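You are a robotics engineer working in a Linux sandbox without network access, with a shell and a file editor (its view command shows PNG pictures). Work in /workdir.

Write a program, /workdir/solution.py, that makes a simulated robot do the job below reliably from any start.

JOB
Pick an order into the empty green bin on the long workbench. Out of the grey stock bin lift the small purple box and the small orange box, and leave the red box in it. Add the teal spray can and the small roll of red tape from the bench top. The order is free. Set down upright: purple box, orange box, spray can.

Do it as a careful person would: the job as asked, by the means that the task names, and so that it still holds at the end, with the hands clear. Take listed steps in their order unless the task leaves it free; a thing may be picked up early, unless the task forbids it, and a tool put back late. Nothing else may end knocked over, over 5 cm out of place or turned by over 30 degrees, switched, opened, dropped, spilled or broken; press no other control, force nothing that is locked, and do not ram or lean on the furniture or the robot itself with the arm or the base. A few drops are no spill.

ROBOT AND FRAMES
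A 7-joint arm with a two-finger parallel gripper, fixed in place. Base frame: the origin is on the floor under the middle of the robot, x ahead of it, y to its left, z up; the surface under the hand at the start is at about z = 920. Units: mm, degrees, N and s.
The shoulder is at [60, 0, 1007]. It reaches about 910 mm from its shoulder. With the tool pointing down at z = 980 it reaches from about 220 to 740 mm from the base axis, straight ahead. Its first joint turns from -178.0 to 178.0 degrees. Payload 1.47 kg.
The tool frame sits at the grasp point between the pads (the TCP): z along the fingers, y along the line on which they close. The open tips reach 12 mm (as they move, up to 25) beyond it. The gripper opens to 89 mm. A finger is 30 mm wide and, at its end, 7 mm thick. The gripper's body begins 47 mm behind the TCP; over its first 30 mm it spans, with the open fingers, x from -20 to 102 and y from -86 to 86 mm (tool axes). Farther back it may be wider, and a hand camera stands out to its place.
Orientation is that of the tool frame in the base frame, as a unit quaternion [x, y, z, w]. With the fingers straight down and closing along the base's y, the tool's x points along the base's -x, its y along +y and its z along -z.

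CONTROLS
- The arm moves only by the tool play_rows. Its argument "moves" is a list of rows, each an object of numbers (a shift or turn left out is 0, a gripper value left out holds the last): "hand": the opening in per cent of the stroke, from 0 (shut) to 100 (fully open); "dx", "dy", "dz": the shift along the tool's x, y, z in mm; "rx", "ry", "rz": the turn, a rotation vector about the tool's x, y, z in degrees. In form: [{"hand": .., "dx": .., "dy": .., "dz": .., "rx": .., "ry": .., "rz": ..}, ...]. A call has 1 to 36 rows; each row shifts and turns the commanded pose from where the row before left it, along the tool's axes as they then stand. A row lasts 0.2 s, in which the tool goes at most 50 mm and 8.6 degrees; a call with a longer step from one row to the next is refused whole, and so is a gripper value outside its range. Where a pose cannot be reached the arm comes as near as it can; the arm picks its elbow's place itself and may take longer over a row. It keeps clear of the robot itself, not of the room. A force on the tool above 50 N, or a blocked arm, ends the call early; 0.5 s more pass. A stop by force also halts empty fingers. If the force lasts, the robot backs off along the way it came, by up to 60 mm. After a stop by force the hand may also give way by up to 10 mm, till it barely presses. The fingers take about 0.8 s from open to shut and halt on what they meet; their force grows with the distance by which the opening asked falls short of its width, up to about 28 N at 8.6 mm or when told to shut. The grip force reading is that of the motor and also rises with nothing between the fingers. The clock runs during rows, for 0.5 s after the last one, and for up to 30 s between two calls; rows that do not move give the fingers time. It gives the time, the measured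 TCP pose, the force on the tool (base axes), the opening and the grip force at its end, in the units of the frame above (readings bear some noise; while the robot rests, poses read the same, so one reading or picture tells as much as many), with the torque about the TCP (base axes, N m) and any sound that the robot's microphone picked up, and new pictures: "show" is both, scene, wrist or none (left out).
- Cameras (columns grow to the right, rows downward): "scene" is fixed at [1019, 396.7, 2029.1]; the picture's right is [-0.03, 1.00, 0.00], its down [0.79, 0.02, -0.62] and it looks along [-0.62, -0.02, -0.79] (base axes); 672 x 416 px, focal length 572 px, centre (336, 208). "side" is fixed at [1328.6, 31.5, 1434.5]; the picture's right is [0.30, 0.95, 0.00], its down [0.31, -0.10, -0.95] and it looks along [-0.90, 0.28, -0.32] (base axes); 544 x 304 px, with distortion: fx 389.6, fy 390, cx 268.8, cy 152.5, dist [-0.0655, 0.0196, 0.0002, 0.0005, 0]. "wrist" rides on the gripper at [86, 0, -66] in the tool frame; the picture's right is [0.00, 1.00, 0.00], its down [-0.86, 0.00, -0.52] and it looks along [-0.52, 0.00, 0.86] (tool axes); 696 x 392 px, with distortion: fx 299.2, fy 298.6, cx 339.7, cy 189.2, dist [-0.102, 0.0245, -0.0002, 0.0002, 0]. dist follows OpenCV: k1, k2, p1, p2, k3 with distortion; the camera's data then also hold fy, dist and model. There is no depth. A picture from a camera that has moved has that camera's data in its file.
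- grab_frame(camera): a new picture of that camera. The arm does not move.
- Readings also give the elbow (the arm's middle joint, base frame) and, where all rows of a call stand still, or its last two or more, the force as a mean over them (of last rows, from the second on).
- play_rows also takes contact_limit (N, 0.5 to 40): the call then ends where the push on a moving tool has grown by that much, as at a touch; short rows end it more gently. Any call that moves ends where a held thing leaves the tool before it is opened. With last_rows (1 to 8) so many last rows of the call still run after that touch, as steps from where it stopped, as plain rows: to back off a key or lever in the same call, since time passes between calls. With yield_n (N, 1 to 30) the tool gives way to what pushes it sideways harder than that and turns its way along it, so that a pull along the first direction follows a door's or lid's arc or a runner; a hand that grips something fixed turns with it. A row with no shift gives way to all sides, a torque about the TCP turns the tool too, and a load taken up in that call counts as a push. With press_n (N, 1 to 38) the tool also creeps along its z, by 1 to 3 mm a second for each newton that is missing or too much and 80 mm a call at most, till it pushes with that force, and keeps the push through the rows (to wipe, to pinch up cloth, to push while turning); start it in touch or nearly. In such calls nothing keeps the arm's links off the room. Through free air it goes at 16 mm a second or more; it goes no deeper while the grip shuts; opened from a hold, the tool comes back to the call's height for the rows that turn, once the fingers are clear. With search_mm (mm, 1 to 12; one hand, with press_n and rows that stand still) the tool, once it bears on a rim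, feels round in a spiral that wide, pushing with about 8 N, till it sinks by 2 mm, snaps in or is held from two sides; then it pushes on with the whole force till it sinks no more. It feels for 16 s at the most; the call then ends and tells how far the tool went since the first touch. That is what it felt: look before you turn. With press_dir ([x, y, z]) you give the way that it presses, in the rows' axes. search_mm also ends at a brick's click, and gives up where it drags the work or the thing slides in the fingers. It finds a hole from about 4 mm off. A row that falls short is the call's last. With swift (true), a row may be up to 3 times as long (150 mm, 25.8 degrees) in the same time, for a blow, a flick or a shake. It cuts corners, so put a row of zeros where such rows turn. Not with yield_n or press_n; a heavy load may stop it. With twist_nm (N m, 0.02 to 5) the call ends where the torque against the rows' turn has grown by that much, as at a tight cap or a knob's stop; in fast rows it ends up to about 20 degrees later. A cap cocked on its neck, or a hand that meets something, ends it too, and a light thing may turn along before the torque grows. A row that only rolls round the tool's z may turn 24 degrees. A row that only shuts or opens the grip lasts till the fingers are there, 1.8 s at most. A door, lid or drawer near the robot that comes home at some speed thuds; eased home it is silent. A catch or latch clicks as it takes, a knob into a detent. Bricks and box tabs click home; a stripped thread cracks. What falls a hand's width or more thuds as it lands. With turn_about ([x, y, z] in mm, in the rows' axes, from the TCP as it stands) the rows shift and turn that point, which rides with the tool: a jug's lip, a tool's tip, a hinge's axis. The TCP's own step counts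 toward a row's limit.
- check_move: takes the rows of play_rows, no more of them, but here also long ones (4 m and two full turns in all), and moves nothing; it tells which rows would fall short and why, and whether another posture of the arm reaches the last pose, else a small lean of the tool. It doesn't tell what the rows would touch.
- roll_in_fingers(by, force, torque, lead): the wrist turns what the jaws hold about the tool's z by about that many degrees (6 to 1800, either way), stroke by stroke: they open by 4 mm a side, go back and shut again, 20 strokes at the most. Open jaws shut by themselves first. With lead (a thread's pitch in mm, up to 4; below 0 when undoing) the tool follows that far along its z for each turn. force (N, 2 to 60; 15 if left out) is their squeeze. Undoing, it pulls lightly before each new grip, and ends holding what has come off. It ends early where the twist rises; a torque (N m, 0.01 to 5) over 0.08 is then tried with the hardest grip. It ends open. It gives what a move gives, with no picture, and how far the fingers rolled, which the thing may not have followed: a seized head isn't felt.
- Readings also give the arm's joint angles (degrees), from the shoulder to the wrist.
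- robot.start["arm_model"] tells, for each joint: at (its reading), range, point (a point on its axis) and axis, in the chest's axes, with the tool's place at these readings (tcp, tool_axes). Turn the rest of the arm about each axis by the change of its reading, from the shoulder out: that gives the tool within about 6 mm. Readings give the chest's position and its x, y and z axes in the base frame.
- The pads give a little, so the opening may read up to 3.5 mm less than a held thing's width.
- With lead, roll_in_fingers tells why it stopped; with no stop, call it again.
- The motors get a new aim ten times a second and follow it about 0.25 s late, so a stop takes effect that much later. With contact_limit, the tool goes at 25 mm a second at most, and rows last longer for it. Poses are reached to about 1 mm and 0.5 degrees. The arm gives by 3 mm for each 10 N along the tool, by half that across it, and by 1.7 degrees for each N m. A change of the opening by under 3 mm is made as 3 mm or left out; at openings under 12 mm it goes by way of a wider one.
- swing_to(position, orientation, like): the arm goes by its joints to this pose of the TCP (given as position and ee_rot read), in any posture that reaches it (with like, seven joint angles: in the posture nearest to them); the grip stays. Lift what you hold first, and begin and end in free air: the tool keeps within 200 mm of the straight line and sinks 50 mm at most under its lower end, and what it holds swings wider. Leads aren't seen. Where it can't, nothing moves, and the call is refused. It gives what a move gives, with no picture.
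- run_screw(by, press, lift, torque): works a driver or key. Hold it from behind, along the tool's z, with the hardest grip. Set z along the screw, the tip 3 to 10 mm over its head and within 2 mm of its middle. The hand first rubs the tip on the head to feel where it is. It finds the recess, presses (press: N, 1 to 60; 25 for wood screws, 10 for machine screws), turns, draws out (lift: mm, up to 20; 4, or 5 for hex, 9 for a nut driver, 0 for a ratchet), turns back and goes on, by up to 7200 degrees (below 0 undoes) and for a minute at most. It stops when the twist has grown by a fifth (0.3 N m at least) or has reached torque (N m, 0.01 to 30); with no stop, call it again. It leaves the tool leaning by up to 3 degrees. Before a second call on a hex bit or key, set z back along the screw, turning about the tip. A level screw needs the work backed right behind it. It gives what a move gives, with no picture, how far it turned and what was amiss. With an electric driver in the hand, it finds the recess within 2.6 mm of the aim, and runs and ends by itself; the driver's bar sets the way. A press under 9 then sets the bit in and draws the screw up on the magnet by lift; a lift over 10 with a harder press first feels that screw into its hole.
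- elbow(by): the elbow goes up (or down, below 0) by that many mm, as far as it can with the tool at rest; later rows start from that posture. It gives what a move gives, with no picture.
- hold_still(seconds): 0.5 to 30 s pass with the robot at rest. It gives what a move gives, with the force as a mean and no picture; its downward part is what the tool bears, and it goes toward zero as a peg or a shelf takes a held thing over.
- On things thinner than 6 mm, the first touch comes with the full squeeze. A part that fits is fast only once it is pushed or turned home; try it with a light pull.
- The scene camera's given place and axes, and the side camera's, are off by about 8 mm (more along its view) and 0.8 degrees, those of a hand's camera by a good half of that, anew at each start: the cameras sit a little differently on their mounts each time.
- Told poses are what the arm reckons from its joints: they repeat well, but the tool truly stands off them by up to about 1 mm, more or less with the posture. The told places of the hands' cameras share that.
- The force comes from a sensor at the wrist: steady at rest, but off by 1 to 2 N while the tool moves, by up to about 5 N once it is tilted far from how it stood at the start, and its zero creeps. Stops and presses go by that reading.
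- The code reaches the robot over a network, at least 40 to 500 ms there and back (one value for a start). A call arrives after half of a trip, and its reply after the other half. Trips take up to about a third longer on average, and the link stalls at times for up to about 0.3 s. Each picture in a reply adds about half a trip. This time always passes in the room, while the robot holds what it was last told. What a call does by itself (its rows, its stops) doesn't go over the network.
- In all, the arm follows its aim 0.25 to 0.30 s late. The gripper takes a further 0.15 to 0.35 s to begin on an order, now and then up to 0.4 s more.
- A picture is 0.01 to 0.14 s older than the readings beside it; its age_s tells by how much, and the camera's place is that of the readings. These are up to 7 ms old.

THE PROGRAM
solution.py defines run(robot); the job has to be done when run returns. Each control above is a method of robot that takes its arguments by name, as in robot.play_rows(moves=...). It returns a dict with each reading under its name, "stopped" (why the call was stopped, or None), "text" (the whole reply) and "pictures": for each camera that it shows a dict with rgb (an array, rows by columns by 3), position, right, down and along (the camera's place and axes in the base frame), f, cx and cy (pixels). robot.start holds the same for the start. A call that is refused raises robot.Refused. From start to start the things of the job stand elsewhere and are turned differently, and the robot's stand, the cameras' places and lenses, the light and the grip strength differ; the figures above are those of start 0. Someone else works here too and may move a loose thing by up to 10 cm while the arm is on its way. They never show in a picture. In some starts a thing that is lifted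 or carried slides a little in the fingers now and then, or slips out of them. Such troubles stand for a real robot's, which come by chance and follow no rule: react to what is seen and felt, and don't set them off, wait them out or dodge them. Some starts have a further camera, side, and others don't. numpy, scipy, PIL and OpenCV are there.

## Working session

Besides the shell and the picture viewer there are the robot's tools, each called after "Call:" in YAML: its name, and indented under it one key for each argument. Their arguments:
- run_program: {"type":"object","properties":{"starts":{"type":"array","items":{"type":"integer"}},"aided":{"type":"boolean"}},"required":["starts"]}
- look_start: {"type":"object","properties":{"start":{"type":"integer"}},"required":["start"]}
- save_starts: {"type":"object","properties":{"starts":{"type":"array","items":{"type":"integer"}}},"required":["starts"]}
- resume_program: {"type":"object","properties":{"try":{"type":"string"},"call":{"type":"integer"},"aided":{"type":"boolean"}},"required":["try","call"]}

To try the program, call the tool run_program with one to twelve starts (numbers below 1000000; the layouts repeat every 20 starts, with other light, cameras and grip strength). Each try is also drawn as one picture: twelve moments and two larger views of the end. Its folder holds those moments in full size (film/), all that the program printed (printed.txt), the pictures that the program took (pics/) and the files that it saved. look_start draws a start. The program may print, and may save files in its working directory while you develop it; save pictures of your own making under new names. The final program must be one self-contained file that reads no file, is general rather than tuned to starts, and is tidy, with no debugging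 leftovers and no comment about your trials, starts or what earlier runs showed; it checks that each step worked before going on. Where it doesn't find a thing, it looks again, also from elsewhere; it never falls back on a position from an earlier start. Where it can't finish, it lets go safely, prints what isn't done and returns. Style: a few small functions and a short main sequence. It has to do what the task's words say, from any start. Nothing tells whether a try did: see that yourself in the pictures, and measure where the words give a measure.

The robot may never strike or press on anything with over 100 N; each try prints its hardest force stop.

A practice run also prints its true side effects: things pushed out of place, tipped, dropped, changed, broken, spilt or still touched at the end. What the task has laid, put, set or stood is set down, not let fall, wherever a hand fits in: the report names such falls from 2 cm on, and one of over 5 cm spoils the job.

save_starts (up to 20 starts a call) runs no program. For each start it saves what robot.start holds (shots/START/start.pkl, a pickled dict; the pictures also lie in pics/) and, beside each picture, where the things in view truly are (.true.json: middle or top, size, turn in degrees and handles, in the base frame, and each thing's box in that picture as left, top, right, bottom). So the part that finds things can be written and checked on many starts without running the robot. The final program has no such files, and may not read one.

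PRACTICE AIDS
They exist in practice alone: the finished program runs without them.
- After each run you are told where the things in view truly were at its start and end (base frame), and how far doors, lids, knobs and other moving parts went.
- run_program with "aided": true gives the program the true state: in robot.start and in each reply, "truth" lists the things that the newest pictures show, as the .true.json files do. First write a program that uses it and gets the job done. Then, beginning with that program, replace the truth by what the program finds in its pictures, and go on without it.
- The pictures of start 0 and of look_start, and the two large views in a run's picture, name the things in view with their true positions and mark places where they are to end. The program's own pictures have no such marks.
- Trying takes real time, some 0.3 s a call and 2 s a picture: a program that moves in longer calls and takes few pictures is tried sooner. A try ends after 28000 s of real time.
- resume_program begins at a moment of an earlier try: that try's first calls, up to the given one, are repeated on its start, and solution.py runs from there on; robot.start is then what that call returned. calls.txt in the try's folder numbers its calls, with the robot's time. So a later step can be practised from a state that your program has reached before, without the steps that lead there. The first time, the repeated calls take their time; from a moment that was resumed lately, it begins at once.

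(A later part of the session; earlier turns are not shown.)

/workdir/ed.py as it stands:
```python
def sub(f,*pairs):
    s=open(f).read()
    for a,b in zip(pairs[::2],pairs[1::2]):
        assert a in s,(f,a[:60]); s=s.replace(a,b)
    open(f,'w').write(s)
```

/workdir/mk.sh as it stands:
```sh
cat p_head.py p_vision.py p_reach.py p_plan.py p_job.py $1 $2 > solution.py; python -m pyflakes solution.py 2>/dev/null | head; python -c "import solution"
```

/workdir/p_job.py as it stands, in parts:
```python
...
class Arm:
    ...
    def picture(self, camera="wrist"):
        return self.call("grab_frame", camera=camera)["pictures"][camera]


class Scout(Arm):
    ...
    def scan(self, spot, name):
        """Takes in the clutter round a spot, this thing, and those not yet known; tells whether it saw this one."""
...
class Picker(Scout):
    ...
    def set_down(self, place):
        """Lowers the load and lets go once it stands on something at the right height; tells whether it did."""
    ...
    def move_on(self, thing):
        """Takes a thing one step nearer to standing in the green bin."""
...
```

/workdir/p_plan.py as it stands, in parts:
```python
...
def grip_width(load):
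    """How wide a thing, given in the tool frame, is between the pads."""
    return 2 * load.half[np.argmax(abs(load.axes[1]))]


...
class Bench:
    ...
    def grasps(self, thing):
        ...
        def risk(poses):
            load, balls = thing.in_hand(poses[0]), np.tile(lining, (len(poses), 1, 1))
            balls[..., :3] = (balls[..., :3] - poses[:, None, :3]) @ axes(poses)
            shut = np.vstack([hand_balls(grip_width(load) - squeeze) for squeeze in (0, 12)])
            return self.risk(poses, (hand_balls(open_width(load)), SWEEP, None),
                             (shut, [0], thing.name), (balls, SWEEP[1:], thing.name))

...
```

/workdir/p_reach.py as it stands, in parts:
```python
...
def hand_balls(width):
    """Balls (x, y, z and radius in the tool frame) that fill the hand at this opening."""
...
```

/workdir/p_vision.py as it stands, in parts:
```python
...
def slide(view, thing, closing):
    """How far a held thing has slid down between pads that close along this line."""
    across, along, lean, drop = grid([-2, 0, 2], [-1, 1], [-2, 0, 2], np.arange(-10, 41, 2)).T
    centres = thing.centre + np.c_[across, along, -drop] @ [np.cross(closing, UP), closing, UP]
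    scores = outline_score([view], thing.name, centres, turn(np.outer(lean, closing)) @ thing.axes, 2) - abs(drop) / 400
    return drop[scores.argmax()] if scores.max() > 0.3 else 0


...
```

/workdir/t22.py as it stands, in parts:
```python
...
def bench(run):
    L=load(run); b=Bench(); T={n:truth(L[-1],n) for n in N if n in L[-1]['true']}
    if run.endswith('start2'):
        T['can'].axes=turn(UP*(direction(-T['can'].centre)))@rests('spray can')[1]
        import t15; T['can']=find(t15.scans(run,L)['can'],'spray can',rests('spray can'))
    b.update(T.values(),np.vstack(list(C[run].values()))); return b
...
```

```bash
cd /workdir; cat > rep.sh <<'E'
for d in runs/$1*; do echo "== $d"; grep -h "TEXT\|check (\|elbow\|!! moved\|^[a-zA-Z]\|set_down.*False\|drop [1-9][0-9]\|drop [4-9]\|drop -[4-9]\|drag\|let_go\|scan.*False" $d/out.txt | grep -v "^cpu\|out of reach, approached as far as the arm can: row 1 \[" | sed 's/the commanded pose is now the measured one//; s/array//' | cut -c1-${2:-190}; done
E
sh rep.sh 022
```

```text
== runs/022_start20
   check_load #90 t134 cpu0 drop 4.0 [ 1.9 -0.2 20.8] tape s0.80 up[-0.01, 0.0, 1.0] err [-0.3 -0.   0.4] tilt 1
   check_load #122 t186 cpu0 drop 6.0 [ 0.4  0.5 39.5] purple s0.77 up[0.0, -0.0, 1.0] err [1.6 0.  1.7] dyaw 0.2
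   check_load #187 t285 cpu0 drop -6.0 [-16.2  -0.3  57.4] can s0.67 up[0.0, 0.0, 1.0] err [ 2.7 -0.2 -6. ] tilt 1
== runs/022_start24
   !! moved tape (([ 338.,  275., 1092.]), -65.0, 0) -> [338. 276. 932.] -71.0 0 t 158.0 tcp [334.1, 275.3, 1036.3]
   TEXT call 94 t 158.0 heard: thud|stopped in row 16: the held thing left the tool;  [334.1, 275.3, 1036.3] F [0.1, 0.0, 0.3] w 47.6
   let_go #95 t160 cpu0 [ 334.   275.3 1035.8    4.6    0.2]
tape: it slipped out of the hand
   !! moved tape (([338., 276., 932.]), -71.0, 0) -> [421. 316. 932.] -72.0 0 t 194.3 tcp [333.8, 276.2, 971.8]
tape: it has moved
   !! moved tape (([ 421.,  315., 1082.]), -72.0, 0) -> [392. 303. 932.] -53.0 0 t 233.4 tcp [377.0, 300.0, 1096.1]
   TEXT call 138 t 233.4 heard: thud|stopped in row 8: the held thing left the tool;  [377.0, 300.0, 1096.1] F [0.2, -0.2, 0.1] w 14.4
   let_go #139 t235 cpu0 [ 376.9  300.1 1096.1  -46.5   -5. ]
tape: it slipped out of the hand
   !! moved tape (([391., 303., 957.]), -53.0, 0) -> [392. 302. 932.] -44.0 0 t 279.9 tcp [386.9, 302.0, 1041.1]
   TEXT call 167 t 279.9 stopped in row 4: the held thing left the tool;  [386.9, 302.0, 1041.1] F [-0.7, 0.3, 0.1] w 6.4
   let_go #168 t282 cpu0 [ 387.3  302.  1040.8    0.8   -0. ]
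tape: it slipped out of the hand
   !! moved tape (([392., 302., 958.]), -44.0, 1) -> [382. 301. 932.] -46.0 0 t 325.3 tcp [387.5, 301.4, 1045.5]
   TEXT call 196 t 325.3 stopped in row 5: the held thing left the tool;  [387.5, 301.4, 1045.5] F [0.2, -0.5, -0.4] w 47.2
   let_go #197 t328 cpu0 [ 387.4  301.5 1045.4    0.2    0.2]
tape: it slipped out of the hand
   check_load #319 t541 cpu0 drop 18.0 [-8.   0.1 82.6] can s0.54 up[-0.0, 0.0, 1.0] err [-2.9  0.2 -4.9]
   let_go #321 t546 cpu0 [ 429.7  502.4 1106.5   53.7    5.4]
spray can: it slid in the fingers
== runs/022_start25
   check_load #150 t254 cpu0 drop 28.0 [-0.2  0.  59. ] orange s0.79 up[-0.0, 0.0, 1.0] err [1.2 0.6 0. ] dyaw 0.7
   let_go #152 t257 cpu0 [ 422.   369.3 1024.    -0.2    0.3]
orange box: it slid in the fingers
   check_load #183 t309 cpu0 drop 10.0 [ 0.5  0.  42.9] orange s0.78 up[-0.0, 0.0, 1.0] err [1.8 0.3 1.4] tilt 1
   check_load #210 t355 cpu0 drop 16.0 [-0.3 -0.3 80.2] can s0.61 up[0.0, 0.0, 1.0] err [ 3.5  0.1 -0.1]
   let_go #212 t359 cpu0 [ 643.3  -56.1 1100.2   -6.     0.2]
spray can: it slid in the fingers
   check_load #238 t398 cpu0 drop -4.0 [-0.3 -0.1 62. ] can s0.61 up[0.0, -0.0, 1.0] err [ 3.5  0.6 -4.7]
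   check_load #243 t404 cpu0 drop 8.0 [-0.3 -0.1 70. ] can s0.61 up[-0.0, -0.0, 1.0] err [ 3.3  0.1 -2.2]
== runs/022_start27
   check_load #156 t240 cpu0 drop 8.0 [-9.4  0.5 38.1] orange s0.72 up[0.0, 0.0, 1.0] err [-0.6  0.8  1.7] tilt 1
== runs/022_start28
   check_load #150 t249 cpu0 drop 4.0 [-6.5 -0.2 38.5] orange s0.70 up[-0.0, 0.0, 1.0] err [0.9 0.6 3.7] dyaw 0.1
== runs/022_start29
   !! moved tape (([278., 394., 929.]), -113.0, 0) -> [317. 429. 929.] -113.0 0 t 141.0 tcp [278.6, 395.9, 969.6]
tape: it has moved
   check_load #167 t303 cpu0 drop 6.0 [ 0.1 -0.1 39.1] orange s0.74 up[-0.0, -0.0, 1.0] err [ 1.6 -0.4  2.4] tilt 1
   check_load #193 t351 cpu0 drop -4.0 [ 0.4  0.5 59.8] can s0.62 up[0.0, -0.0, 1.0] err [ 2.3  0.5 -4.1]
== runs/022_start30
   !! moved tape (([ -4., 420., 929.]), 139.0, 0) -> [-36. 472. 929.] 140.0 0 t 134.3 tcp [-4.5, 418.2, 969.3]
tape: it has moved
   !! moved purple (([ 99., 495., 990.]), -135.0, 0) -> [ 93. 494. 965.] -137.0 0 t 227.9 tcp [97.7, 494.6, 1102.5]
   TEXT call 135 t 227.9 stopped in row 5: the held thing left the tool;  [97.7, 494.6, 1102.5] F [0.6, -0.5, 0.0] w 29.1
   let_go #136 t230 cpu0 [  97.7  494.5 1102.6   45.5    0.1]
purple box: it slipped out of the hand
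   check_load #195 t333 cpu0 drop 8.0 [-0.1  0.1 38.8] orange s0.77 up[0.01, -0.0, 1.0] err [-2.  -0.1  1.6] tilt 1
   check_load #227 t390 cpu0 drop -8.0 [-5.6  0.1 57.6] can s0.63 up[0.0, -0.0, 1.0] err [ 0.8 -0.8 -8. ]
   !! moved can (([ 466.,  489., 1044.]), -24.0, 0) -> [ 465.  485. 1020.] -25.0 0 t 392.1 tcp [432.7, 452.0, 1187.8]
   TEXT call 229 t 392.1 stopped in row 5: the held thing left the tool;  [432.7, 452.0, 1187.8] F [0.4, -0.5, 0.3] w 15.7
   let_go #230 t394 cpu0 [ 432.7  452.  1188.    50.6    4.8]
spray can: it slipped out of the hand
   check_load #256 t433 cpu0 drop -8.0 [-5.4  0.2 57.8] can s0.61 up[0.0, -0.0, 1.0] err [ 1.5 -0.7 -7.5]
== runs/022_start31
   TEXT call 122 t 208.8 heard: thud|stopped in row 8: the held thing left the tool;  [262.8, 423.0, 1171.1] F [0.0, 0.1, -0.1] w 0.0
   let_go #123 t211 cpu0 [ 263.   422.8 1171.1   44.4   -0.1]
purple box: it slipped out of the hand
   check_load #188 t323 cpu0 drop 10.0 [-11.8  -0.3  45.5] orange s0.76 up[-0.0, -0.0, 1.0] err [ 2.3 -0.1  1.2] tilt 4
   !! moved orange (([326., 189., 968.]), -137.0, 4) -> [327. 190. 965.] -137.0 0 t 337.3 tcp [328.2, 191.1, 1014.5]
   check_load #214 t369 cpu0 drop -4.0 [-5.4 -0.2 61.5] can s0.61 up[-0.0, -0.0, 1.0] err [ 4.2 -0.5 -4.1]
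== runs/022_start32
== runs/022_start46
   check_load #187 t323 cpu0 drop -4.0 [-85.3  -0.3  45.1] can s0.63 up[-0.0, -0.0, 1.0] err [ 3.1 -0.1 -2.3]
   check_load #192 t332 cpu0 drop 4.0 [-89.1  -0.3  46.5] can s0.63 up[0.0, -0.0, 1.0] err [-0.3  0.4 -0.4]
```

```bash
cd /workdir && export OMP_NUM_THREADS=1 && cat > e1.py <<'E'
from ed import sub
sub('p_vision.py','np.arange(-10, 41, 2)).T','np.arange(0, 41, 2)).T','2) - abs(drop) / 400','2) - drop / 400')
sub('p_plan.py','''            shut = np.vstack([hand_balls(grip_width(load) - squeeze) for squeeze in (0, 12)])
''','''            shut = np.vstack([hand_balls(grip_width(load)) * [1, inward, 1, 1] for inward in (1, 0.8)])
''')
E
python e1.py; sh mk.sh d_spy.py; sed -n 236,246p runs/019_start23/calls.txt | cut -c1-150; sed -n 433,442p runs/019_start22/calls.txt | cut -c1-150
```

```text
236 320.7 s check_move
237 321.0 s check_move
238 324.0 s play_rows
239 325.8 s play_rows
240 326.0 s check_move
241 327.6 s play_rows
242 330.4 s play_rows
243 331.7 s play_rows
244 331.8 s grab_frame
245 333.2 s play_rows
246 333.3 s grab_frame
433 672.6 s play_rows
434 672.6 s grab_frame
435 674.1 s play_rows
436 674.2 s check_move
437 677.2 s play_rows
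438 679.8 s play_rows
439 680.9 s play_rows
440 680.9 s grab_frame
441 681.2 s check_move
442 682.9 s play_rows
```

Call:
resume_program:
  try: "019_start23"
  call: 243
  aided: true

```text
start 23: the program crashed; ended at 332 s after 0 calls; force stops 0; side effects: rivets box tipped; roofing nails box was pushed out of place; parts bin was pushed out of place; rivets box was dropped, not set down; picture: runs/023_start23/film.png
truly, at the start (base frame, mm): rivets box middle [134.0, 601.0, 965.0], turned -135.0 degrees; green parts bin top [389.0, 361.0, 923.0], turned -135.0 degrees; wall anchors box middle [35.0, 700.0, 965.0], turned -135.0 degrees; starting fluid spray can middle [431.0, 533.0, 1020.0], turned -129.0 degrees; electrical tape roll middle [150.0, 424.0, 929.0], turned 56.0 degrees; parts bin middle [113.0, 679.0, 980.0], turned -135.0 degrees; roofing nails box middle [148.0, 714.0, 965.0], turned -135.0 degrees; parts bin middle [389.0, 361.0, 980.0], turned -135.0 degrees
truly, at the end (base frame, mm): rivets box middle [89.0, 553.0, 953.0], turned -65.0 degrees; green parts bin top [389.0, 361.0, 923.0], turned -135.0 degrees; wall anchors box middle [8.0, 642.0, 965.0], turned -136.0 degrees; starting fluid spray can middle [431.0, 533.0, 1020.0], turned -129.0 degrees; electrical tape roll middle [372.0, 344.0, 932.0], turned 4.0 degrees; parts bin middle [117.0, 585.0, 980.0], turned -136.0 degrees; roofing nails box middle [107.0, 664.0, 965.0], turned -126.0 degrees; parts bin middle [389.0, 361.0, 980.0], turned -135.0 degrees; duct tape roll middle [387.0, 812.0, 1211.0], turned -45.0 degrees
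Traceback (most recent call last):
KeyError: 'wrist'
Traceback (most recent call last):
  File "solution.py", line 1180, in run
    try: _run(Spy(robot))
         ~~~~^^^^^^^^^^^^
  File "solution.py", line 1086, in run
    picker.survey()
    ~~~~~~~~~~~~~^^
  File "solution.py", line 1154, in g
    t0=time.process_time(); r=f(s,*a,**k)
                              ~^^^^^^^^^^
  File "solution.py", line 860, in survey
    pictures = [self.robot.start["pictures"]["wrist"]]
                ~~~~~~~~~~~~~~~~~~~~~~~~~~~~^^^^^^^^^
KeyError: 'wrist'
```

Call:
resume_program:
  try: "019_start22"
  call: 439
  aided: true

```text
start 22: the program crashed; ended at 681 s after 0 calls; force stops 0; side effects: none; picture: runs/024_start22/film.png
truly, at the start (base frame, mm): rivets box middle [99.0, 495.0, 965.0], turned -135.0 degrees; green parts bin top [435.0, 94.0, 923.0], turned 40.0 degrees; wall anchors box middle [0.0, 594.0, 965.0], turned -135.0 degrees; starting fluid spray can middle [660.0, 561.0, 953.0], turned 148.0 degrees; electrical tape roll middle [163.0, 349.0, 929.0], turned -123.0 degrees; parts bin middle [78.0, 573.0, 980.0], turned -135.0 degrees; roofing nails box middle [113.0, 608.0, 965.0], turned -135.0 degrees
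truly, at the end (base frame, mm): rivets box middle [380.0, 157.0, 965.0], turned 130.0 degrees; wall anchors box middle [492.0, 25.0, 965.0], turned 130.0 degrees; starting fluid spray can middle [472.0, 129.0, 1025.0], turned 144.0 degrees; electrical tape roll middle [406.0, 71.0, 932.0], turned 180.0 degrees; parts bin middle [436.0, 95.0, 980.0], turned 40.0 degrees; spirit level middle [692.0, 54.0, 946.0], turned -41.0 degrees; flat file middle [703.0, 158.0, 930.0], turned -45.0 degrees
truly, parts that move: first caster wheel turns from 0 (shut) to 360 (open) degrees: -0 at the start, -0 to -0 on the way, -0 at the end
Traceback (most recent call last):
KeyError: 'wrist'
Traceback (most recent call last):
  File "solution.py", line 1180, in run
    try: _run(Spy(robot))
         ~~~~^^^^^^^^^^^^
  File "solution.py", line 1086, in run
    picker.survey()
    ~~~~~~~~~~~~~^^
  File "solution.py", line 1154, in g
    t0=time.process_time(); r=f(s,*a,**k)
                              ~^^^^^^^^^^
  File "solution.py", line 860, in survey
    pictures = [self.robot.start["pictures"]["wrist"]]
                ~~~~~~~~~~~~~~~~~~~~~~~~~~~~^^^^^^^^^
KeyError: 'wrist'
```

```bash
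cd /workdir && export OMP_NUM_THREADS=1 && python - <<'E'
from ed import sub
sub('p_job.py','pictures = [self.robot.start["pictures"]["wrist"]]','pictures = [self.picture()]')
E
sh mk.sh d_spy.py
```

```text
(no output)
```

Call:
resume_program:
  try: "019_start23"
  call: 243
  aided: true

```text
start 23: the program ran to its end; ended at 1036 s after 342 calls; force stops 0; side effects: roofing nails box was pushed out of place; parts bin was pushed out of place; picture: runs/025_start23/film.png
truly, at the start (base frame, mm): rivets box middle [134.0, 601.0, 965.0], turned -135.0 degrees; green parts bin top [389.0, 361.0, 923.0], turned -135.0 degrees; wall anchors box middle [35.0, 700.0, 965.0], turned -135.0 degrees; starting fluid spray can middle [431.0, 533.0, 1020.0], turned -129.0 degrees; electrical tape roll middle [150.0, 424.0, 929.0], turned 56.0 degrees; parts bin middle [113.0, 679.0, 980.0], turned -135.0 degrees; roofing nails box middle [148.0, 714.0, 965.0], turned -135.0 degrees; parts bin middle [389.0, 361.0, 980.0], turned -135.0 degrees
truly, at the end (base frame, mm): rivets box middle [450.0, 295.0, 965.0], turned -42.0 degrees; green parts bin top [381.0, 354.0, 923.0], turned -132.0 degrees; wall anchors box middle [8.0, 642.0, 965.0], turned -136.0 degrees; starting fluid spray can middle [421.0, 400.0, 1023.0], turned -94.0 degrees; electrical tape roll middle [365.0, 337.0, 932.0], turned 4.0 degrees; parts bin middle [381.0, 354.0, 980.0], turned -132.0 degrees
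truly, parts that move: first caster wheel turns from 0 (shut) to 360 (open) degrees: -0 at the start, -0 to -0 on the way, -0 at the end; second caster wheel turns from 0 (shut) to 360 (open) degrees: 0 at the start, 0 to 0 on the way, 0 at the end
 cannot get at it
orange box: the hand cannot get at it
orange box: the hand cannot get at it
orange box: the hand cannot get at it
orange box: the hand cannot get at it
orange box: the hand cannot get at it
orange box: the hand cannot get at it
orange box: the hand cannot get at it
orange box: the hand cannot get at it
orange box: the hand cannot get at it
orange box: the hand cannot get at it
orange box: the hand cannot get at it
Not done: the orange box has not been set down in the green bin.
```

Call:
resume_program:
  try: "019_start22"
  call: 439
  aided: true

```text
start 22: the program ran to its end; ended at 1718 s after 692 calls; force stops 0; side effects: wall anchors box tipped; picture: runs/026_start22/film.png
truly, at the start (base frame, mm): rivets box middle [99.0, 495.0, 965.0], turned -135.0 degrees; green parts bin top [435.0, 94.0, 923.0], turned 40.0 degrees; wall anchors box middle [0.0, 594.0, 965.0], turned -135.0 degrees; starting fluid spray can middle [660.0, 561.0, 953.0], turned 148.0 degrees; electrical tape roll middle [163.0, 349.0, 929.0], turned -123.0 degrees; parts bin middle [78.0, 573.0, 980.0], turned -135.0 degrees; roofing nails box middle [113.0, 608.0, 965.0], turned -135.0 degrees
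truly, at the end (base frame, mm): rivets box middle [378.0, 126.0, 965.0], turned -137.0 degrees; green parts bin top [449.0, 96.0, 923.0], turned 42.0 degrees; wall anchors box middle [319.0, 380.0, 950.0], turned -121.0 degrees; starting fluid spray can middle [462.0, 168.0, 955.0], turned -141.0 degrees; electrical tape roll middle [421.0, 43.0, 932.0], turned -176.0 degrees; parts bin middle [449.0, 96.0, 980.0], turned 42.0 degrees; spirit level middle [692.0, 54.0, 946.0], turned -41.0 degrees
truly, parts that move: first caster wheel turns from 0 (shut) to 360 (open) degrees: -0 at the start, -0 to -0 on the way, -0 at the end
wn
orange box: the hand touched something on its way down
orange box: the hand touched something on its way down
spray can: the hand cannot get at it
spray can: the hand cannot get at it
spray can: the hand cannot get at it
spray can: the hand cannot get at it
spray can: the hand cannot get at it
spray can: the hand cannot get at it
spray can: the hand cannot get at it
Not done: the orange box has not been set down in the green bin.
Not done: the spray can has not been set down in the green bin.
```

```bash
cd /workdir && grep -v "recognise.*None" runs/025_start23/out.txt | grep -v "track \(green\|grey\|red\)" | cut -c1-200 | sed -n 1,125p
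```

```text
   survey #15 t348 cpu1 [ 2.8 -0.6 -7.1  0.  -0.2 -0.5]
      recognise green s0.74 up[0.0, 0.0, 1.0] err [2.  1.4 0. ] dyaw -0.1
      recognise red s0.83 up[0.0, 0.0, 1.0] err [-0.6  1.7 -2.5] dyaw 4.7
      recognise purple s0.74 up[0.0, 1.0, 0.0] err [ 0.1  1.1 -3. ] tilt 90
      recognise orange s0.57 up[0.0, 0.0, 1.0] err [ 2.4 -0.1 -2.5] dyaw -1.0
      recognise tape s0.76 up[0.0, 0.0, 1.0] err [ 0.8  0.6 -2.5]
   scan #26 t360 cpu14 green bin [391.1 363.1 980. ] True
      recognise grey s0.87 up[0.0, 0.0, 1.0] err [0.7 1.4 0. ] dyaw -0.3
      recognise red s0.70 up[0.0, 0.0, 1.0] err [ 0.6  1.8 -2.5] dyaw 0.8
      recognise purple s0.74 up[0.0, 1.0, 0.0] err [-0.   2.1 -3. ] tilt 90
      recognise orange s0.61 up[0.0, 0.0, 1.0] err [ 1.4  2.1 -2.5] dyaw -0.9
      recognise can s0.69 up[0.0, 0.0, 1.0] err [-2.2  1.6  0. ]
   scan #38 t388 cpu8 red box [106.  666.1 962.5] True
      recognise can s0.63 up[0.0, 0.0, 1.0] err [-0.4  0.5  0. ]
   scan #50 t407 cpu5 spray can [ 429.9  534.7 1020. ] True
      track tape s0.77 up[0.0, 0.0, 1.0] err [ 0.9  1.  -2.5]
      track can s0.45 up[0.0, 0.0, 1.0] err [ 0.  -0.1  0. ]
   choose_grasp #55 t415 cpu0 tape [372.9 345.  946.   47.8   0. ] r466 roll0 cost 2.4 depth -4
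      track tape s0.60 up[0.0, 0.0, 1.0] err [1.1 1.2 0.5]
      track tape s0.49 up[0.0, 0.0, 1.0] err [1.6 1.4 0.5]
   check_load #67 t434 cpu0 drop 2.0 [ 0.5  0.6 16.2] tape s0.49 up[-0.0, -0.01, 1.0] err [2.  0.2 1.7]
   pick #67 t434 cpu0 w 58.1 F [-0.5, -0.3, -0.1] joints [30.3, -0.5, 17.4, 116.7, 0.4, 64.1, -0.3]
   check_load #72 t439 cpu0 drop 0.0 [ 0.5  0.6 16.2] tape s0.49 up[-0.0, 0.0, 1.0] err [2.1 0.2 1.5]
   set_down #77 t452 cpu0 True [373.5 345.8 948.7  44.9   0. ] r467 roll-3 dz -1.6 uv [-24.5   0.6]
      track tape s0.78 up[0.0, -0.0, 1.0] err [0.6 0.4 0.5]
      track can s0.46 up[0.0, 0.0, 1.0] err [ 0.4 -0.9  0. ]
      track purple s0.74 up[0.0, 1.0, -0.0] err [ 0.1  1.4 -3. ] tilt 90
      track orange s0.66 up[0.0, 0.0, 1.0] err [-0.2  0.5 -2.5] dyaw -0.4
   choose_grasp #86 t464 cpu2 purple box None cost inf depth 0
      track purple s0.51 up[0.0, 1.0, -0.0] err [0.9 1.  0. ] tilt 90
      track purple s0.52 up[0.0, 1.0, -0.0] err [ 0.5  0.9 -3. ] tilt 90
   !! moved purple (array([ 89., 553., 953.]), -65.0, 90) -> [136. 561. 953.] -68.0 90 t 489.9 tcp [138.6, 573.0, 1010.1]
   drag #98 t490 cpu1 True [ 138.6  573.  1010.1   90.3   10.6]
      track purple s0.80 up[0.0, 1.0, -0.0] err [-0.5  0.9  0. ] tilt 90
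      track orange s0.70 up[0.0, 0.0, 1.0] err [1.8 0.3 0.5] dyaw -0.8
   choose_grasp #105 t497 cpu4 purple box [135.5 561.9 978.  112.1 -15. ] r567 roll30 cost 29.4 depth 5
      track purple s0.69 up[0.0, 1.0, -0.0] err [0.  0.7 0. ] tilt 90
      track purple s0.45 up[0.0, 1.0, -0.0] err [-0.8  1.1  0. ] tilt 90
   check_load #117 t520 cpu0 drop 2.0 [ 6.9  0.4 26.4] purple s0.45 up[0.0, 1.0, 0.0] err [2.  0.1 0.9] tilt 90
   pick #117 t520 cpu0 w 85.0 F [-0.2, -0.4, -4.1] joints [58.2, 40.0, 47.4, 63.4, -31.9, 102.2, -12.8]
   check_load #122 t530 cpu0 drop 4.0 [ 3.   0.4 27.5] purple s0.45 up[1.0, -0.0, -0.0] err [-1.3  0.7  2.2] tilt 90
   set_down #127 t543 cpu0 True [566.2   6.7 969.4  30.   74.6] r506 roll29 dz -1.7 uv [-126.7 -375.8]
      track purple s0.75 up[1.0, 0.0, -0.0] err [0.2 0.6 0. ] tilt 90
   choose_grasp #134 t551 cpu14 purple box [589.2  20.6 978.  -59.1 -15. ] r530 roll-61 cost 7.5 depth 32
      track purple s0.75 up[1.0, 0.0, -0.0] err [-1.2  1.   0. ] tilt 90
      track purple s0.73 up[1.0, 0.0, -0.0] err [-0.8  1.   0. ] tilt 90
   check_load #146 t586 cpu0 drop 28.0 [10.8  0.2 40.1] purple s0.73 up[1.0, 0.0, -0.0] err [-0.   0.6  1.7] tilt 90
   let_go #148 t589 cpu0 [ 588.5   21.5 1004.9  -59.2  -14.7]
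purple box: it slid in the fingers
      recognise purple s0.75 up[-1.0, 0.0, 0.0] err [0.3 0.4 0. ] tilt 90
   scan #161 t604 cpu5 purple box [588.5  21.2 965. ] True
   choose_grasp #163 t604 cpu13 purple box [589.3  21.4 978.  -59.1 -15. ] r530 roll-61 cost 7.5 depth 32
      track purple s0.70 up[-1.0, 0.0, -0.0] err [-1.2  0.6  0. ] tilt 90
      track purple s0.71 up[-1.0, 0.0, -0.0] err [-1.2  0.9  0. ] tilt 90
   check_load #175 t642 cpu0 drop 0.0 [ 4.  -0.1 12.1] purple s0.71 up[-1.0, 0.0, 0.0] err [-1.4  0.5  0.2] tilt 90
   pick #175 t642 cpu0 w 60.5 F [-0.1, -0.4, -3.4] joints [-31.9, 19.7, 34.9, 89.3, 2.1, 81.6, 60.7]
   !! moved purple (array([589.,  21., 990.]), 154.0, 90) -> [589.  23. 965.] 88.0 90 t 644.3 tcp [587.7, 22.5, 1064.1]
   TEXT call 177 t 644.3 stopped in row 4: the held thing left the tool; the commanded pose is now the measured one [587.7, 22.5, 1064.1] F [-0.1, -0.4, 0.2] w 36.3
   let_go #178 t646 cpu0 [ 587.8   22.7 1064.4  -59.1  -14.9]
purple box: it slipped out of the hand
      recognise purple s0.75 up[-1.0, 0.0, 0.0] err [0.  0.5 0. ] tilt 90
   scan #190 t660 cpu5 purple box [588.2  21.9 965. ] True
   choose_grasp #192 t660 cpu13 purple box [589.   23.5 978.  -58.9 -15. ] r530 roll-61 cost 7.5 depth 32
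      track purple s0.73 up[-1.0, 0.0, -0.0] err [-1.1  0.9  0. ] tilt 90
      track purple s0.75 up[-1.0, 0.0, -0.0] err [-1.3  0.9  0. ] tilt 90
   check_load #204 t697 cpu0 drop 0.0 [ 3.1  0.1 12.8] purple s0.75 up[-1.0, -0.0, 0.0] err [-1.8  0.5 -0.1] tilt 90
   pick #204 t697 cpu0 w 60.5 F [-0.1, -0.3, -3.5] joints [-31.8, 20.0, 35.3, 89.0, 1.4, 81.8, 61.0]
   check_load #209 t705 cpu0 drop 0.0 [ 3.1  0.1 12.8] purple s0.75 up[0.0, -0.0, 1.0] err [-1.8  0.1 -0. ] tilt 1
   set_down #214 t718 cpu0 True [518.6  56.7 962.8 330.   75.3] r462 roll-37 dz -1.5 uv [-125.2 -306.9]
      track purple s0.76 up[-0.0, -0.0, 1.0] err [1.1 0.  0.5] dyaw -0.6
   choose_grasp #220 t727 cpu2 purple box [532.1  50.  970.  -30.6   0. ] r475 roll-37 cost 3.0 depth 35
      track purple s0.68 up[-0.0, -0.0, 1.0] err [ 2.7 -2.1  0.5] dyaw -0.4
      track purple s0.46 up[-0.0, -0.0, 1.0] err [ 0.1 -1.6  0.5] dyaw -1.3
   check_load #232 t748 cpu0 drop 2.0 [ 0.4 -0.3  9.7] purple s0.46 up[0.0, 0.0, 1.0] err [1.4 0.1 2.2] dyaw 0.3
   pick #232 t748 cpu0 w 60.1 F [-0.2, -0.4, -3.7] joints [18.4, -0.4, -12.5, 112.9, -0.1, 67.5, 36.6]
   check_load #237 t756 cpu0 drop 0.0 [ 0.4 -0.3  9.7] purple s0.46 up[0.0, -0.0, 1.0] err [ 1.  -0.5  1.5] dyaw -0.1
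      track tape None
      track spray can None
   set_down #242 t769 cpu0 True [454.8 298.2 975.2 314.8  -0. ] r495 roll-82 dz 4.3 uv [ -0.3 -90.6]
      track tape s0.84 up[0.0, 0.0, 1.0] err [0.9 0.2 0.5]
      track purple s0.80 up[-0.0, -0.0, 1.0] err [-0.1  1.3  0.5] dyaw -0.7
      track orange s0.54 up[0.0, 0.0, 1.0] err [2.1 1.5 0.5] dyaw 0.1
   choose_grasp #252 t785 cpu1 orange box None cost inf depth 0
   drag #252 t785 cpu11 False [  20.3  521.3 1283.2   94.7   43.4]
orange box: the hand cannot get at it
      track orange s0.55 up[0.0, 0.0, 1.0] err [0.9 1.  0.5] dyaw 1.6
   choose_grasp #254 t785 cpu1 orange box None cost inf depth 0
   drag #254 t785 cpu9 False [  20.3  521.3 1283.2   94.7   43.4]
orange box: the hand cannot get at it
      track orange s0.53 up[0.0, 0.0, 1.0] err [ 1.5 -0.1  0.5] dyaw 1.1
   choose_grasp #258 t810 cpu1 orange box None cost inf depth 0
   drag #258 t810 cpu10 False [  19.1  522.1 1282.6   94.1   43.6]
orange box: the hand cannot get at it
      track orange s0.54 up[0.0, 0.0, 1.0] err [2.9 2.2 0.5] dyaw 0.4
   choose_grasp #262 t824 cpu1 orange box None cost inf depth 0
   drag #262 t824 cpu11 False [  18.6  521.5 1282.6   94.7   43.4]
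orange box: the hand cannot get at it
      track orange s0.52 up[0.0, 0.0, 1.0] err [1.3 0.6 0.5] dyaw 3.3
   choose_grasp #264 t824 cpu1 orange box None cost inf depth 0
   drag #264 t824 cpu10 False [  18.6  521.5 1282.6   94.7   43.4]
orange box: the hand cannot get at it
      track orange s0.53 up[0.0, 0.0, 1.0] err [1.6 0.4 0.5] dyaw 0.1
   choose_grasp #266 t824 cpu1 orange box None cost inf depth 0
   drag #266 t824 cpu10 False [  18.6  521.5 1282.6   94.7   43.4]
orange box: the hand cannot get at it
      track orange s0.52 up[0.0, 0.0, 1.0] err [2.4 0.1 0.5] dyaw 2.8
   choose_grasp #268 t824 cpu1 orange box None cost inf depth 0
   drag #268 t824 cpu9 False [  18.6  521.5 1282.6   94.7   43.4]
orange box: the hand cannot get at it
      track tape s0.86 up[0.0, 0.0, 1.0] err [0.3 1.3 0.5]
      track can s0.62 up[0.0, 0.0, 1.0] err [-1.1  0.1  0. ]
   choose_grasp #272 t873 cpu1 spray can [ 429.9  533.1 1085.   373.2   15. ] r649 roll-42 cost 6.6 depth 35
      track can s0.65 up[-0.0, 0.0, 1.0] err [ 2.4 -0.9  0. ]
      track can s0.54 up[-0.0, 0.0, 1.0] err [2.9 0.6 0. ]
   check_load #284 t893 cpu0 drop 4.0 [-17.5   0.   66.7] can s0.54 up[-0.0, -0.0, 1.0] err [ 1.4 -0.2  3.8]
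   pick #284 t893 cpu0 w 65.1 F [0.3, -0.3, -3.2] joints [47.6, 32.0, 20.0, 54.5, -22.0, 85.5, 50.2]
   check_load #289 t899 cpu0 drop 0.0 [-17.5   0.   66.7] can s0.54 up[0.0, -0.0, 1.0] err [-2.8 -0.1  3.5] tilt 5
      track tape None
      track purple s0.35 up[-0.0, -0.0, 1.0] err [1.5 3.6 0.5] dyaw -8.0
   !! moved can (array([ 416.,  392., 1025.]), -94.0, 5) -> [ 421.  400. 1023.] -94.0 0 t 913.5 tcp [415.7, 390.1, 1090.9]
   set_down #294 t914 cpu0 True [ 415.3  390.4 1092.    47.8   14.9] r528 roll0 dz -1.1 uv [47.8  0. ]
      track tape s0.86 up[0.0, 0.0, 1.0] err [0.4 1.1 0.5]
      track purple s0.77 up[-0.0, -0.0, 1.0] err [-0.3  2.2  0.5] dyaw -0.2
      track can s0.67 up[0.0, 0.0, 1.0] err [-0.5  0.4  0. ]
      recognise can s0.63 up[0.0, 0.0, 1.0] err [-0.9  0.7 -3. ]
```

```bash
cd /workdir && grep -v "recognise.*None" runs/026_start22/out.txt | grep -v "track \(green\|grey\|red\)" | cut -c1-200 | sed -n 1,130p
```

```text
   !! moved grey (array([436.,  95., 980.]), 40.0, 0) -> [ 78. 573. 980.] -135.0 0 t 686.9 tcp [98.5, 439.0, 1262.1]
   !! moved grey (array([ 78., 573., 980.]), -135.0, 0) -> [436.  95. 980.] 40.0 0 t 692.4 tcp [372.1, 310.7, 1264.7]
   survey #14 t698 cpu1 [-0.1 -2.8  4.9  0.1  0.4  0.4]
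      recognise green s0.79 up[0.0, 0.0, 1.0] at [437.9  96.5 980. ]
      recognise purple s0.83 up[0.0, 0.0, 1.0] err [ 0.9  1.3 -2.5] dyaw 0.3
      recognise orange s0.79 up[0.0, 0.0, 1.0] err [ 1.4  0.8 -2.5] dyaw -0.8
      recognise tape s0.55 up[0.0, 0.0, 1.0] err [ 0.6  0.8 -2.5]
   scan #25 t710 cpu10 green bin [437.   97.8 980. ] True
   !! moved grey (array([436.,  95., 980.]), 40.0, 0) -> [ 78. 573. 980.] -135.0 0 t 726.6 tcp [103.3, 513.1, 1285.5]
      recognise grey s0.90 up[0.0, 0.0, 1.0] err [0.3 1.6 0. ] dyaw -0.0
      recognise red s0.79 up[0.0, 0.0, 1.0] err [ 1.   1.3 -2.5] dyaw -0.4
   scan #38 t734 cpu5 red box [113.9 609.8 962.5] True
   !! moved grey (array([ 78., 573., 980.]), -135.0, 0) -> [436.  95. 980.] 40.0 0 t 745.2 tcp [414.3, 126.8, 1283.4]
   scan #50 t752 cpu5 spray can [ 501.9  157.7 1020. ] False
   scan #63 t769 cpu3 spray can [ 368.5 -367.7  920. ] False
   scan #75 t783 cpu5 spray can [532.7 -83.4 920. ] False
   !! moved grey (array([436.,  95., 980.]), 40.0, 0) -> [ 78. 573. 980.] -135.0 0 t 792.7 tcp [188.4, 353.9, 1281.4]
   scan #88 t800 cpu6 spray can [224.2 451.1 920. ] False
   scan #100 t816 cpu4 spray can [-104.2  451.1  920. ] False
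   !! moved grey (array([ 78., 573., 980.]), -135.0, 0) -> [436.  95. 980.] 40.0 0 t 824.5 tcp [366.5, 61.9, 1288.8]
      track purple s0.84 up[0.0, 0.0, 1.0] err [ 0.9  1.2 -2.5] dyaw -0.0
      track orange s0.79 up[0.0, 0.0, 1.0] err [ 1.8  0.8 -2.5] dyaw -0.8
      track tape s0.55 up[0.0, 0.0, 1.0] err [ 0.8  0.8 -2.5]
   choose_grasp #105 t826 cpu4 tape [412.7  70.5 952.  167.7  15. ] r360 roll156 cost 30.8 depth -10
   elbow 111 [-10.1 161.6 -42.2] [ 393.6   64.2 1034.2  220.    10.2] [-54.7, -37.5, 52.3, 123.0, 20.9, 89.4, 127.8]
   TEXT call 112 t 845.9 out of reach, approached as far as the arm can: row 1 [393.8, 64.4, 1035.1] F [0.5, -0.2, -0.4] w 12.0
      track tape s0.33 up[0.0, -0.0, 1.0] err [-0.5  0.5  0.5]
   !! moved tape (array([405.,  72., 932.]), 180.0, 0) -> [409.  44. 932.] 180.0 0 t 860.4 tcp [399.1, 35.5, 967.0]
   drag #118 t860 cpu3 True [399.1  35.5 967.  220.3   8.9]
      track purple s0.82 up[0.0, 0.0, 1.0] err [1.4 0.6 0.5] dyaw 0.1
      track orange s0.80 up[0.0, 0.0, 1.0] err [0.8 0.1 0.5] dyaw -0.4
      track tape s0.80 up[0.0, -0.0, 1.0] err [1.1 0.2 0.5]
   choose_grasp #124 t871 cpu4 tape [409.1  43.2 946.  217.1   0. ] r352 roll-150 cost 12.6 depth -4
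   check_load #136 t897 cpu0 drop 0 [ 0.  -0.  14.1] tape s0.80 up[0.0, 0.0, 1.0] err [-1.7 -0.1 -0.7]
   pick #136 t897 cpu0 w 59.6 F [-0.9, -2.1, -2.7] joints [-21.8, -25.7, 25.8, 138.5, 11.6, 65.6, 139.9]
   check_load #141 t902 cpu0 drop 0.0 [ 0.  -0.  14.1] tape s0.80 up[0.0, 0.0, 1.0] err [-1.8  0.4 -0.3]
      track purple s0.33 up[0.0, 0.0, 1.0] err [ 0.1 -1.4  0.5] dyaw 0.1
      track orange s0.64 up[0.0, 0.0, 1.0] err [-2.   1.3  0.5] dyaw 2.6
   set_down #146 t916 cpu0 True [408.9  44.4 946.6 219.6   0.3] r352 roll-148 dz 0.2 uv [-51.9 -21. ]
      track purple s0.82 up[0.0, 0.0, 1.0] err [1.  0.1 0.5] dyaw 0.4
      track orange s0.72 up[0.0, 0.0, 1.0] err [-0.4 -0.2  0.5] dyaw 1.2
      track tape s0.83 up[-0.0, -0.0, 1.0] err [1.2 0.1 0.5]
      track purple s0.81 up[0.0, 0.0, 1.0] err [0.6 1.2 0.5] dyaw 0.0
      track orange s0.80 up[0.0, 0.0, 1.0] err [0.9 0.2 0.5] dyaw 1.1
      track tape s0.86 up[0.0, 0.0, 1.0] err [0.7 0.8 0.5]
   choose_grasp #155 t929 cpu1 purple box [379.6 156.2 973.  -54.    0. ] r356 roll-80 cost 5.3 depth 35
      track purple s0.75 up[0.0, 0.0, 1.0] err [ 1.6 -1.7  0.5] dyaw 0.1
      track purple s0.71 up[0.0, 0.0, 1.0] err [ 0.9 -0.5  0.5] dyaw 0.6
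   check_load #168 t951 cpu0 drop 2.0 [ 0.2  0.1 36.3] purple s0.71 up[-0.0, 0.0, 1.0] err [ 0.7 -0.3  1.5] dyaw -0.4
   pick #168 t951 cpu0 w 60.1 F [0.4, -0.5, -4.0] joints [-0.5, -25.9, 21.9, 130.3, 9.7, 74.5, 71.1]
   check_load #173 t959 cpu0 drop 0.0 [ 0.2  0.1 36.3] purple s0.71 up[-0.0, -0.0, 1.0] err [ 1.5 -0.1  2. ] dyaw -0.1
      track tape s0.46 up[0.0, 0.0, 1.0] err [1.1 0.3 0.5]
   set_down #178 t972 cpu0 True [ 367.3  127.7 1001.8   40.     0. ] r333 roll17 dz -2.0 uv [-36.2  70.1]
      track purple s0.73 up[0.0, 0.0, 1.0] err [1.6 2.1 0.5] dyaw -1.2
      track orange s0.76 up[0.0, 0.0, 1.0] err [0.8 0.3 0.5] dyaw 0.8
      track tape s0.84 up[0.0, 0.0, 1.0] err [0.9 1.1 0.5]
      track purple s0.36 up[0.0, -0.0, 1.0] err [4.2 3.  0.5] dyaw -2.5
      track orange s0.80 up[0.0, 0.0, 1.0] err [0.9 0.5 0.5] dyaw 0.2
      track tape s0.86 up[0.0, 0.0, 1.0] err [1.6 0.3 0.5]
   choose_grasp #187 t981 cpu1 orange box [503.9  22.5 973.  -56.8   0. ] r445 roll-60 cost 3.4 depth 35
      track orange s0.62 up[0.0, 0.0, 1.0] err [ 1.  -1.   0.5] dyaw 0.3
      track orange s0.61 up[0.0, 0.0, 1.0] err [ 1.7 -1.3  0.5] dyaw 0.1
   check_load #199 t1002 cpu0 drop 0 [0.3 0.4 8.5] orange s0.61 up[-0.0, -0.0, 1.0] err [ 1.2  1.  -0.4] tilt 1
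   pick #199 t1002 cpu0 w 60.1 F [0.6, -0.3, -4.2] joints [-8.2, -6.3, 10.4, 118.6, 1.3, 67.2, 58.7]
   check_load #204 t1008 cpu0 drop 14.0 [ 0.2  0.4 22.5] orange s0.61 up[-0.0, -0.0, 1.0] err [1.5 0.4 1.7] tilt 1
      track purple box None
      track tape None
   check_load #208 t1015 cpu0 drop 0.0 [ 0.2  0.4 22.5] orange s0.61 up[-0.0, -0.0, 1.0] err [1.9 0.  1.7] dyaw 0.2
   set_down #209 t1017 cpu0 False [502.1  30.9 988.  310.4   0.3] r443 roll-54 dz 159.4 uv [  4.4 -90.7]
   check_load #210 t1017 cpu0 drop 2.0 [ 0.2  0.4 24.5] orange s0.61 up[0.01, -0.0, 1.0] err [ 1.6 -0.2  4.1] tilt 1
      track purple box None
      track tape None
   check_load #214 t1024 cpu0 drop 0.0 [ 0.2  0.4 24.5] orange s0.61 up[-0.01, -0.0, 1.0] err [1.9 0.2 3.4] tilt 1
   set_down #215 t1026 cpu0 False [502.1  30.9 990.  310.4   0.3] r443 roll-54 dz 159.8 uv [  4.4 -90.7]
   check_load #216 t1026 cpu0 drop 0.0 [ 0.2  0.4 24.5] orange s0.61 up[0.01, -0.0, 1.0] err [1.6 0.4 3.7] dyaw -0.1
      track purple box None
      track tape None
   check_load #221 t1036 cpu0 drop 0.0 [ 0.2  0.4 24.5] orange s0.61 up[0.0, -0.0, 1.0] err [1.7 0.6 4. ] tilt 1
      track tape s0.83 up[-0.0, -0.0, 1.0] err [0.5 0.7 0.5]
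   check_load #225 t1044 cpu0 drop 0.0 [ 0.2  0.4 24.5] orange s0.61 up[-0.0, -0.0, 1.0] err [1.6 0.7 3.5] dyaw -0.4
   set_down #226 t1046 cpu0 False [498.9  27.3 990.  130.4   0.3] r440 roll127 dz 160.4 uv [ -0.4 -91.3]
   check_load #227 t1046 cpu0 drop 0.0 [ 0.2  0.4 24.5] orange s0.61 up[-0.0, -0.0, 1.0] err [1.8 0.8 4.1] dyaw 0.1
      track tape s0.82 up[-0.0, -0.0, 1.0] err [0.2 0.5 0.5]
   check_load #231 t1053 cpu0 drop 0.0 [ 0.2  0.4 24.5] orange s0.61 up[0.0, -0.0, 1.0] err [1.7 0.6 3.2] tilt 1
   set_down #232 t1055 cpu0 False [498.9  27.3 990.  130.4   0.3] r440 roll127 dz 160.3 uv [ -0.4 -91.3]
   check_load #233 t1055 cpu0 drop 0.0 [ 0.2  0.4 24.5] orange s0.61 up[-0.0, -0.0, 1.0] err [1.7 0.5 4.2] tilt 1
      track tape s0.82 up[0.0, 0.0, 1.0] err [0.4 1.1 0.5]
   check_load #238 t1063 cpu0 drop 4.0 [ 0.2  0.4 28.5] orange s0.61 up[-0.0, -0.0, 1.0] err [1.4 0.4 1.5] tilt 1
      track purple s0.46 up[0.0, -0.0, 1.0] err [2.7 0.7 0.5] dyaw 0.3
      track tape None
   let_go #244 t1076 cpu0 [504.8  23.  994.1 -56.5   0.3]
orange box: it could not be set down
      recognise orange s0.79 up[0.0, 0.0, 1.0] err [ 1.3  0.2 -2.5] dyaw 0.2
   scan #257 t1090 cpu8 orange box [504.7  22.5 965.5] True
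   choose_grasp #258 t1090 cpu1 orange box [505.3  24.2 973.  -56.8   0. ] r446 roll-60 cost 3.4 depth 35
      track orange s0.61 up[0.0, 0.0, 1.0] err [ 1.8 -1.4  0.5] dyaw -0.1
      track orange s0.62 up[0.0, 0.0, 1.0] err [ 2.  -1.6  0.5] dyaw 0.8
   check_load #270 t1118 cpu0 drop 0 [-0.3  0.3  7.5] orange s0.62 up[0.0, -0.0, 1.0] err [ 1.7  0.5 -0.4] tilt 1
   pick #270 t1118 cpu0 w 60.1 F [0.9, -0.3, -4.6] joints [0.3, -5.1, 2.5, 117.4, 0.2, 68.0, 59.1]
   check_load #275 t1124 cpu0 drop 6.0 [-0.3  0.3 13.5] orange s0.62 up[-0.0, -0.0, 1.0] err [2.3 0.4 0.4] tilt 1
      track purple box None
      track tape None
   check_load #279 t1131 cpu0 drop 0.0 [-0.3  0.3 13.5] orange s0.62 up[0.0, -0.0, 1.0] err [1.9 0.4 0.6] tilt 1
   set_down #280 t1133 cpu0 False [502.5  30.3 979.  310.4  -0.3] r444 roll-54 dz 159.8 uv [  4.3 -91.4]
   check_load #281 t1133 cpu0 drop 2.0 [-0.3  0.3 15.5] orange s0.62 up[0.0, -0.0, 1.0] err [1.9 0.1 2.7] tilt 1
      track purple box None
      track tape None
   check_load #285 t1140 cpu0 drop 0.0 [-0.3  0.3 15.5] orange s0.62 up[0.0, -0.0, 1.0] err [1.7 0.8 3.2] tilt 3
   set_down #286 t1142 cpu0 False [502.5  30.3 981.  310.4  -0.3] r444 roll-54 dz 160.7 uv [  4.3 -91.4]
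   check_load #287 t1142 cpu0 drop 2.0 [-0.3  0.3 17.5] orange s0.62 up[0.0, -0.0, 1.0] err [ 2.2  0.2 -1.2] tilt 2
      track purple box None
      track tape None
   check_load #292 t1152 cpu0 drop 2.0 [-0.3  0.3 19.5] orange s0.62 up[-0.0, -0.0, 1.0] err [ 2.3 -0.2  1.3] tilt 3
      track tape s0.80 up[0.0, 0.0, 1.0] err [0.3 0.7 0.5]
   check_load #296 t1159 cpu0 drop 0.0 [-0.3  0.3 19.5] orange s0.62 up[0.01, -0.0, 1.0] err [2.3 0.1 1.6] tilt 2
   set_down #297 t1161 cpu0 False [498.6  27.9 985.  130.4  -0.3] r439 roll127 dz 159.5 uv [ -0.3 -90.6]
   check_load #298 t1161 cpu0 drop 0.0 [-0.3  0.3 19.5] orange s0.62 up[-0.01, 0.0, 1.0] err [1.7 0.1 2. ] tilt 2
      track tape s0.81 up[-0.0, 0.0, 1.0] err [0.4 0.9 0.5]
   check_load #302 t1168 cpu0 drop 0.0 [-0.3  0.3 19.5] orange s0.62 up[-0.0, 0.0, 1.0] err [1.6 0.1 1.1] tilt 1
   set_down #303 t1170 cpu0 False [498.6  27.9 985.  130.4  -0.3] r439 roll127 dz 159.9 uv [ -0.3 -90.6]
   check_load #304 t1170 cpu0 drop 0.0 [-0.3  0.3 19.5] orange s0.62 up[-0.0, 0.0, 1.0] err [1.9 0.2 1.6] tilt 1
      track tape s0.82 up[0.0, 0.0, 1.0] err [0.3 0.9 0.5]
   check_load #310 t1185 cpu0 drop 0.0 [-0.3  0.3 19.5] orange s0.62 up[0.0, 0.0, 1.0] err [ 2.  -0.   1.3] tilt 1
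      track purple s0.55 up[0.0, -0.0, 1.0] err [ 0.6 -0.4  0.5] dyaw -0.6
      track tape s0.79 up[-0.0, 0.0, 1.0] err [0.3 0.2 0.5]
   !! moved orange (array([ 507.,   30., 1019.]), 125.0, 13) -> [ 506.   32. 1013.] 130.0 21 t 1196.4 tcp [508.9, 25.0, 1030.8]
   let_go #316 t1196 cpu0 [ 508.9   25.  1030.8  -56.6    0.5]
orange box: it could not be set down
   !! moved orange (array([ 506.,   32., 1013.]), 130.0, 21) -> [479.  13. 953.] 151.0 90 t 1199.9 tcp [510.2, 24.1, 1280.4]
      recognise orange s0.75 up[0.0, 1.0, 0.0] err [-13.3 -27.6  -3. ] tilt 90
```

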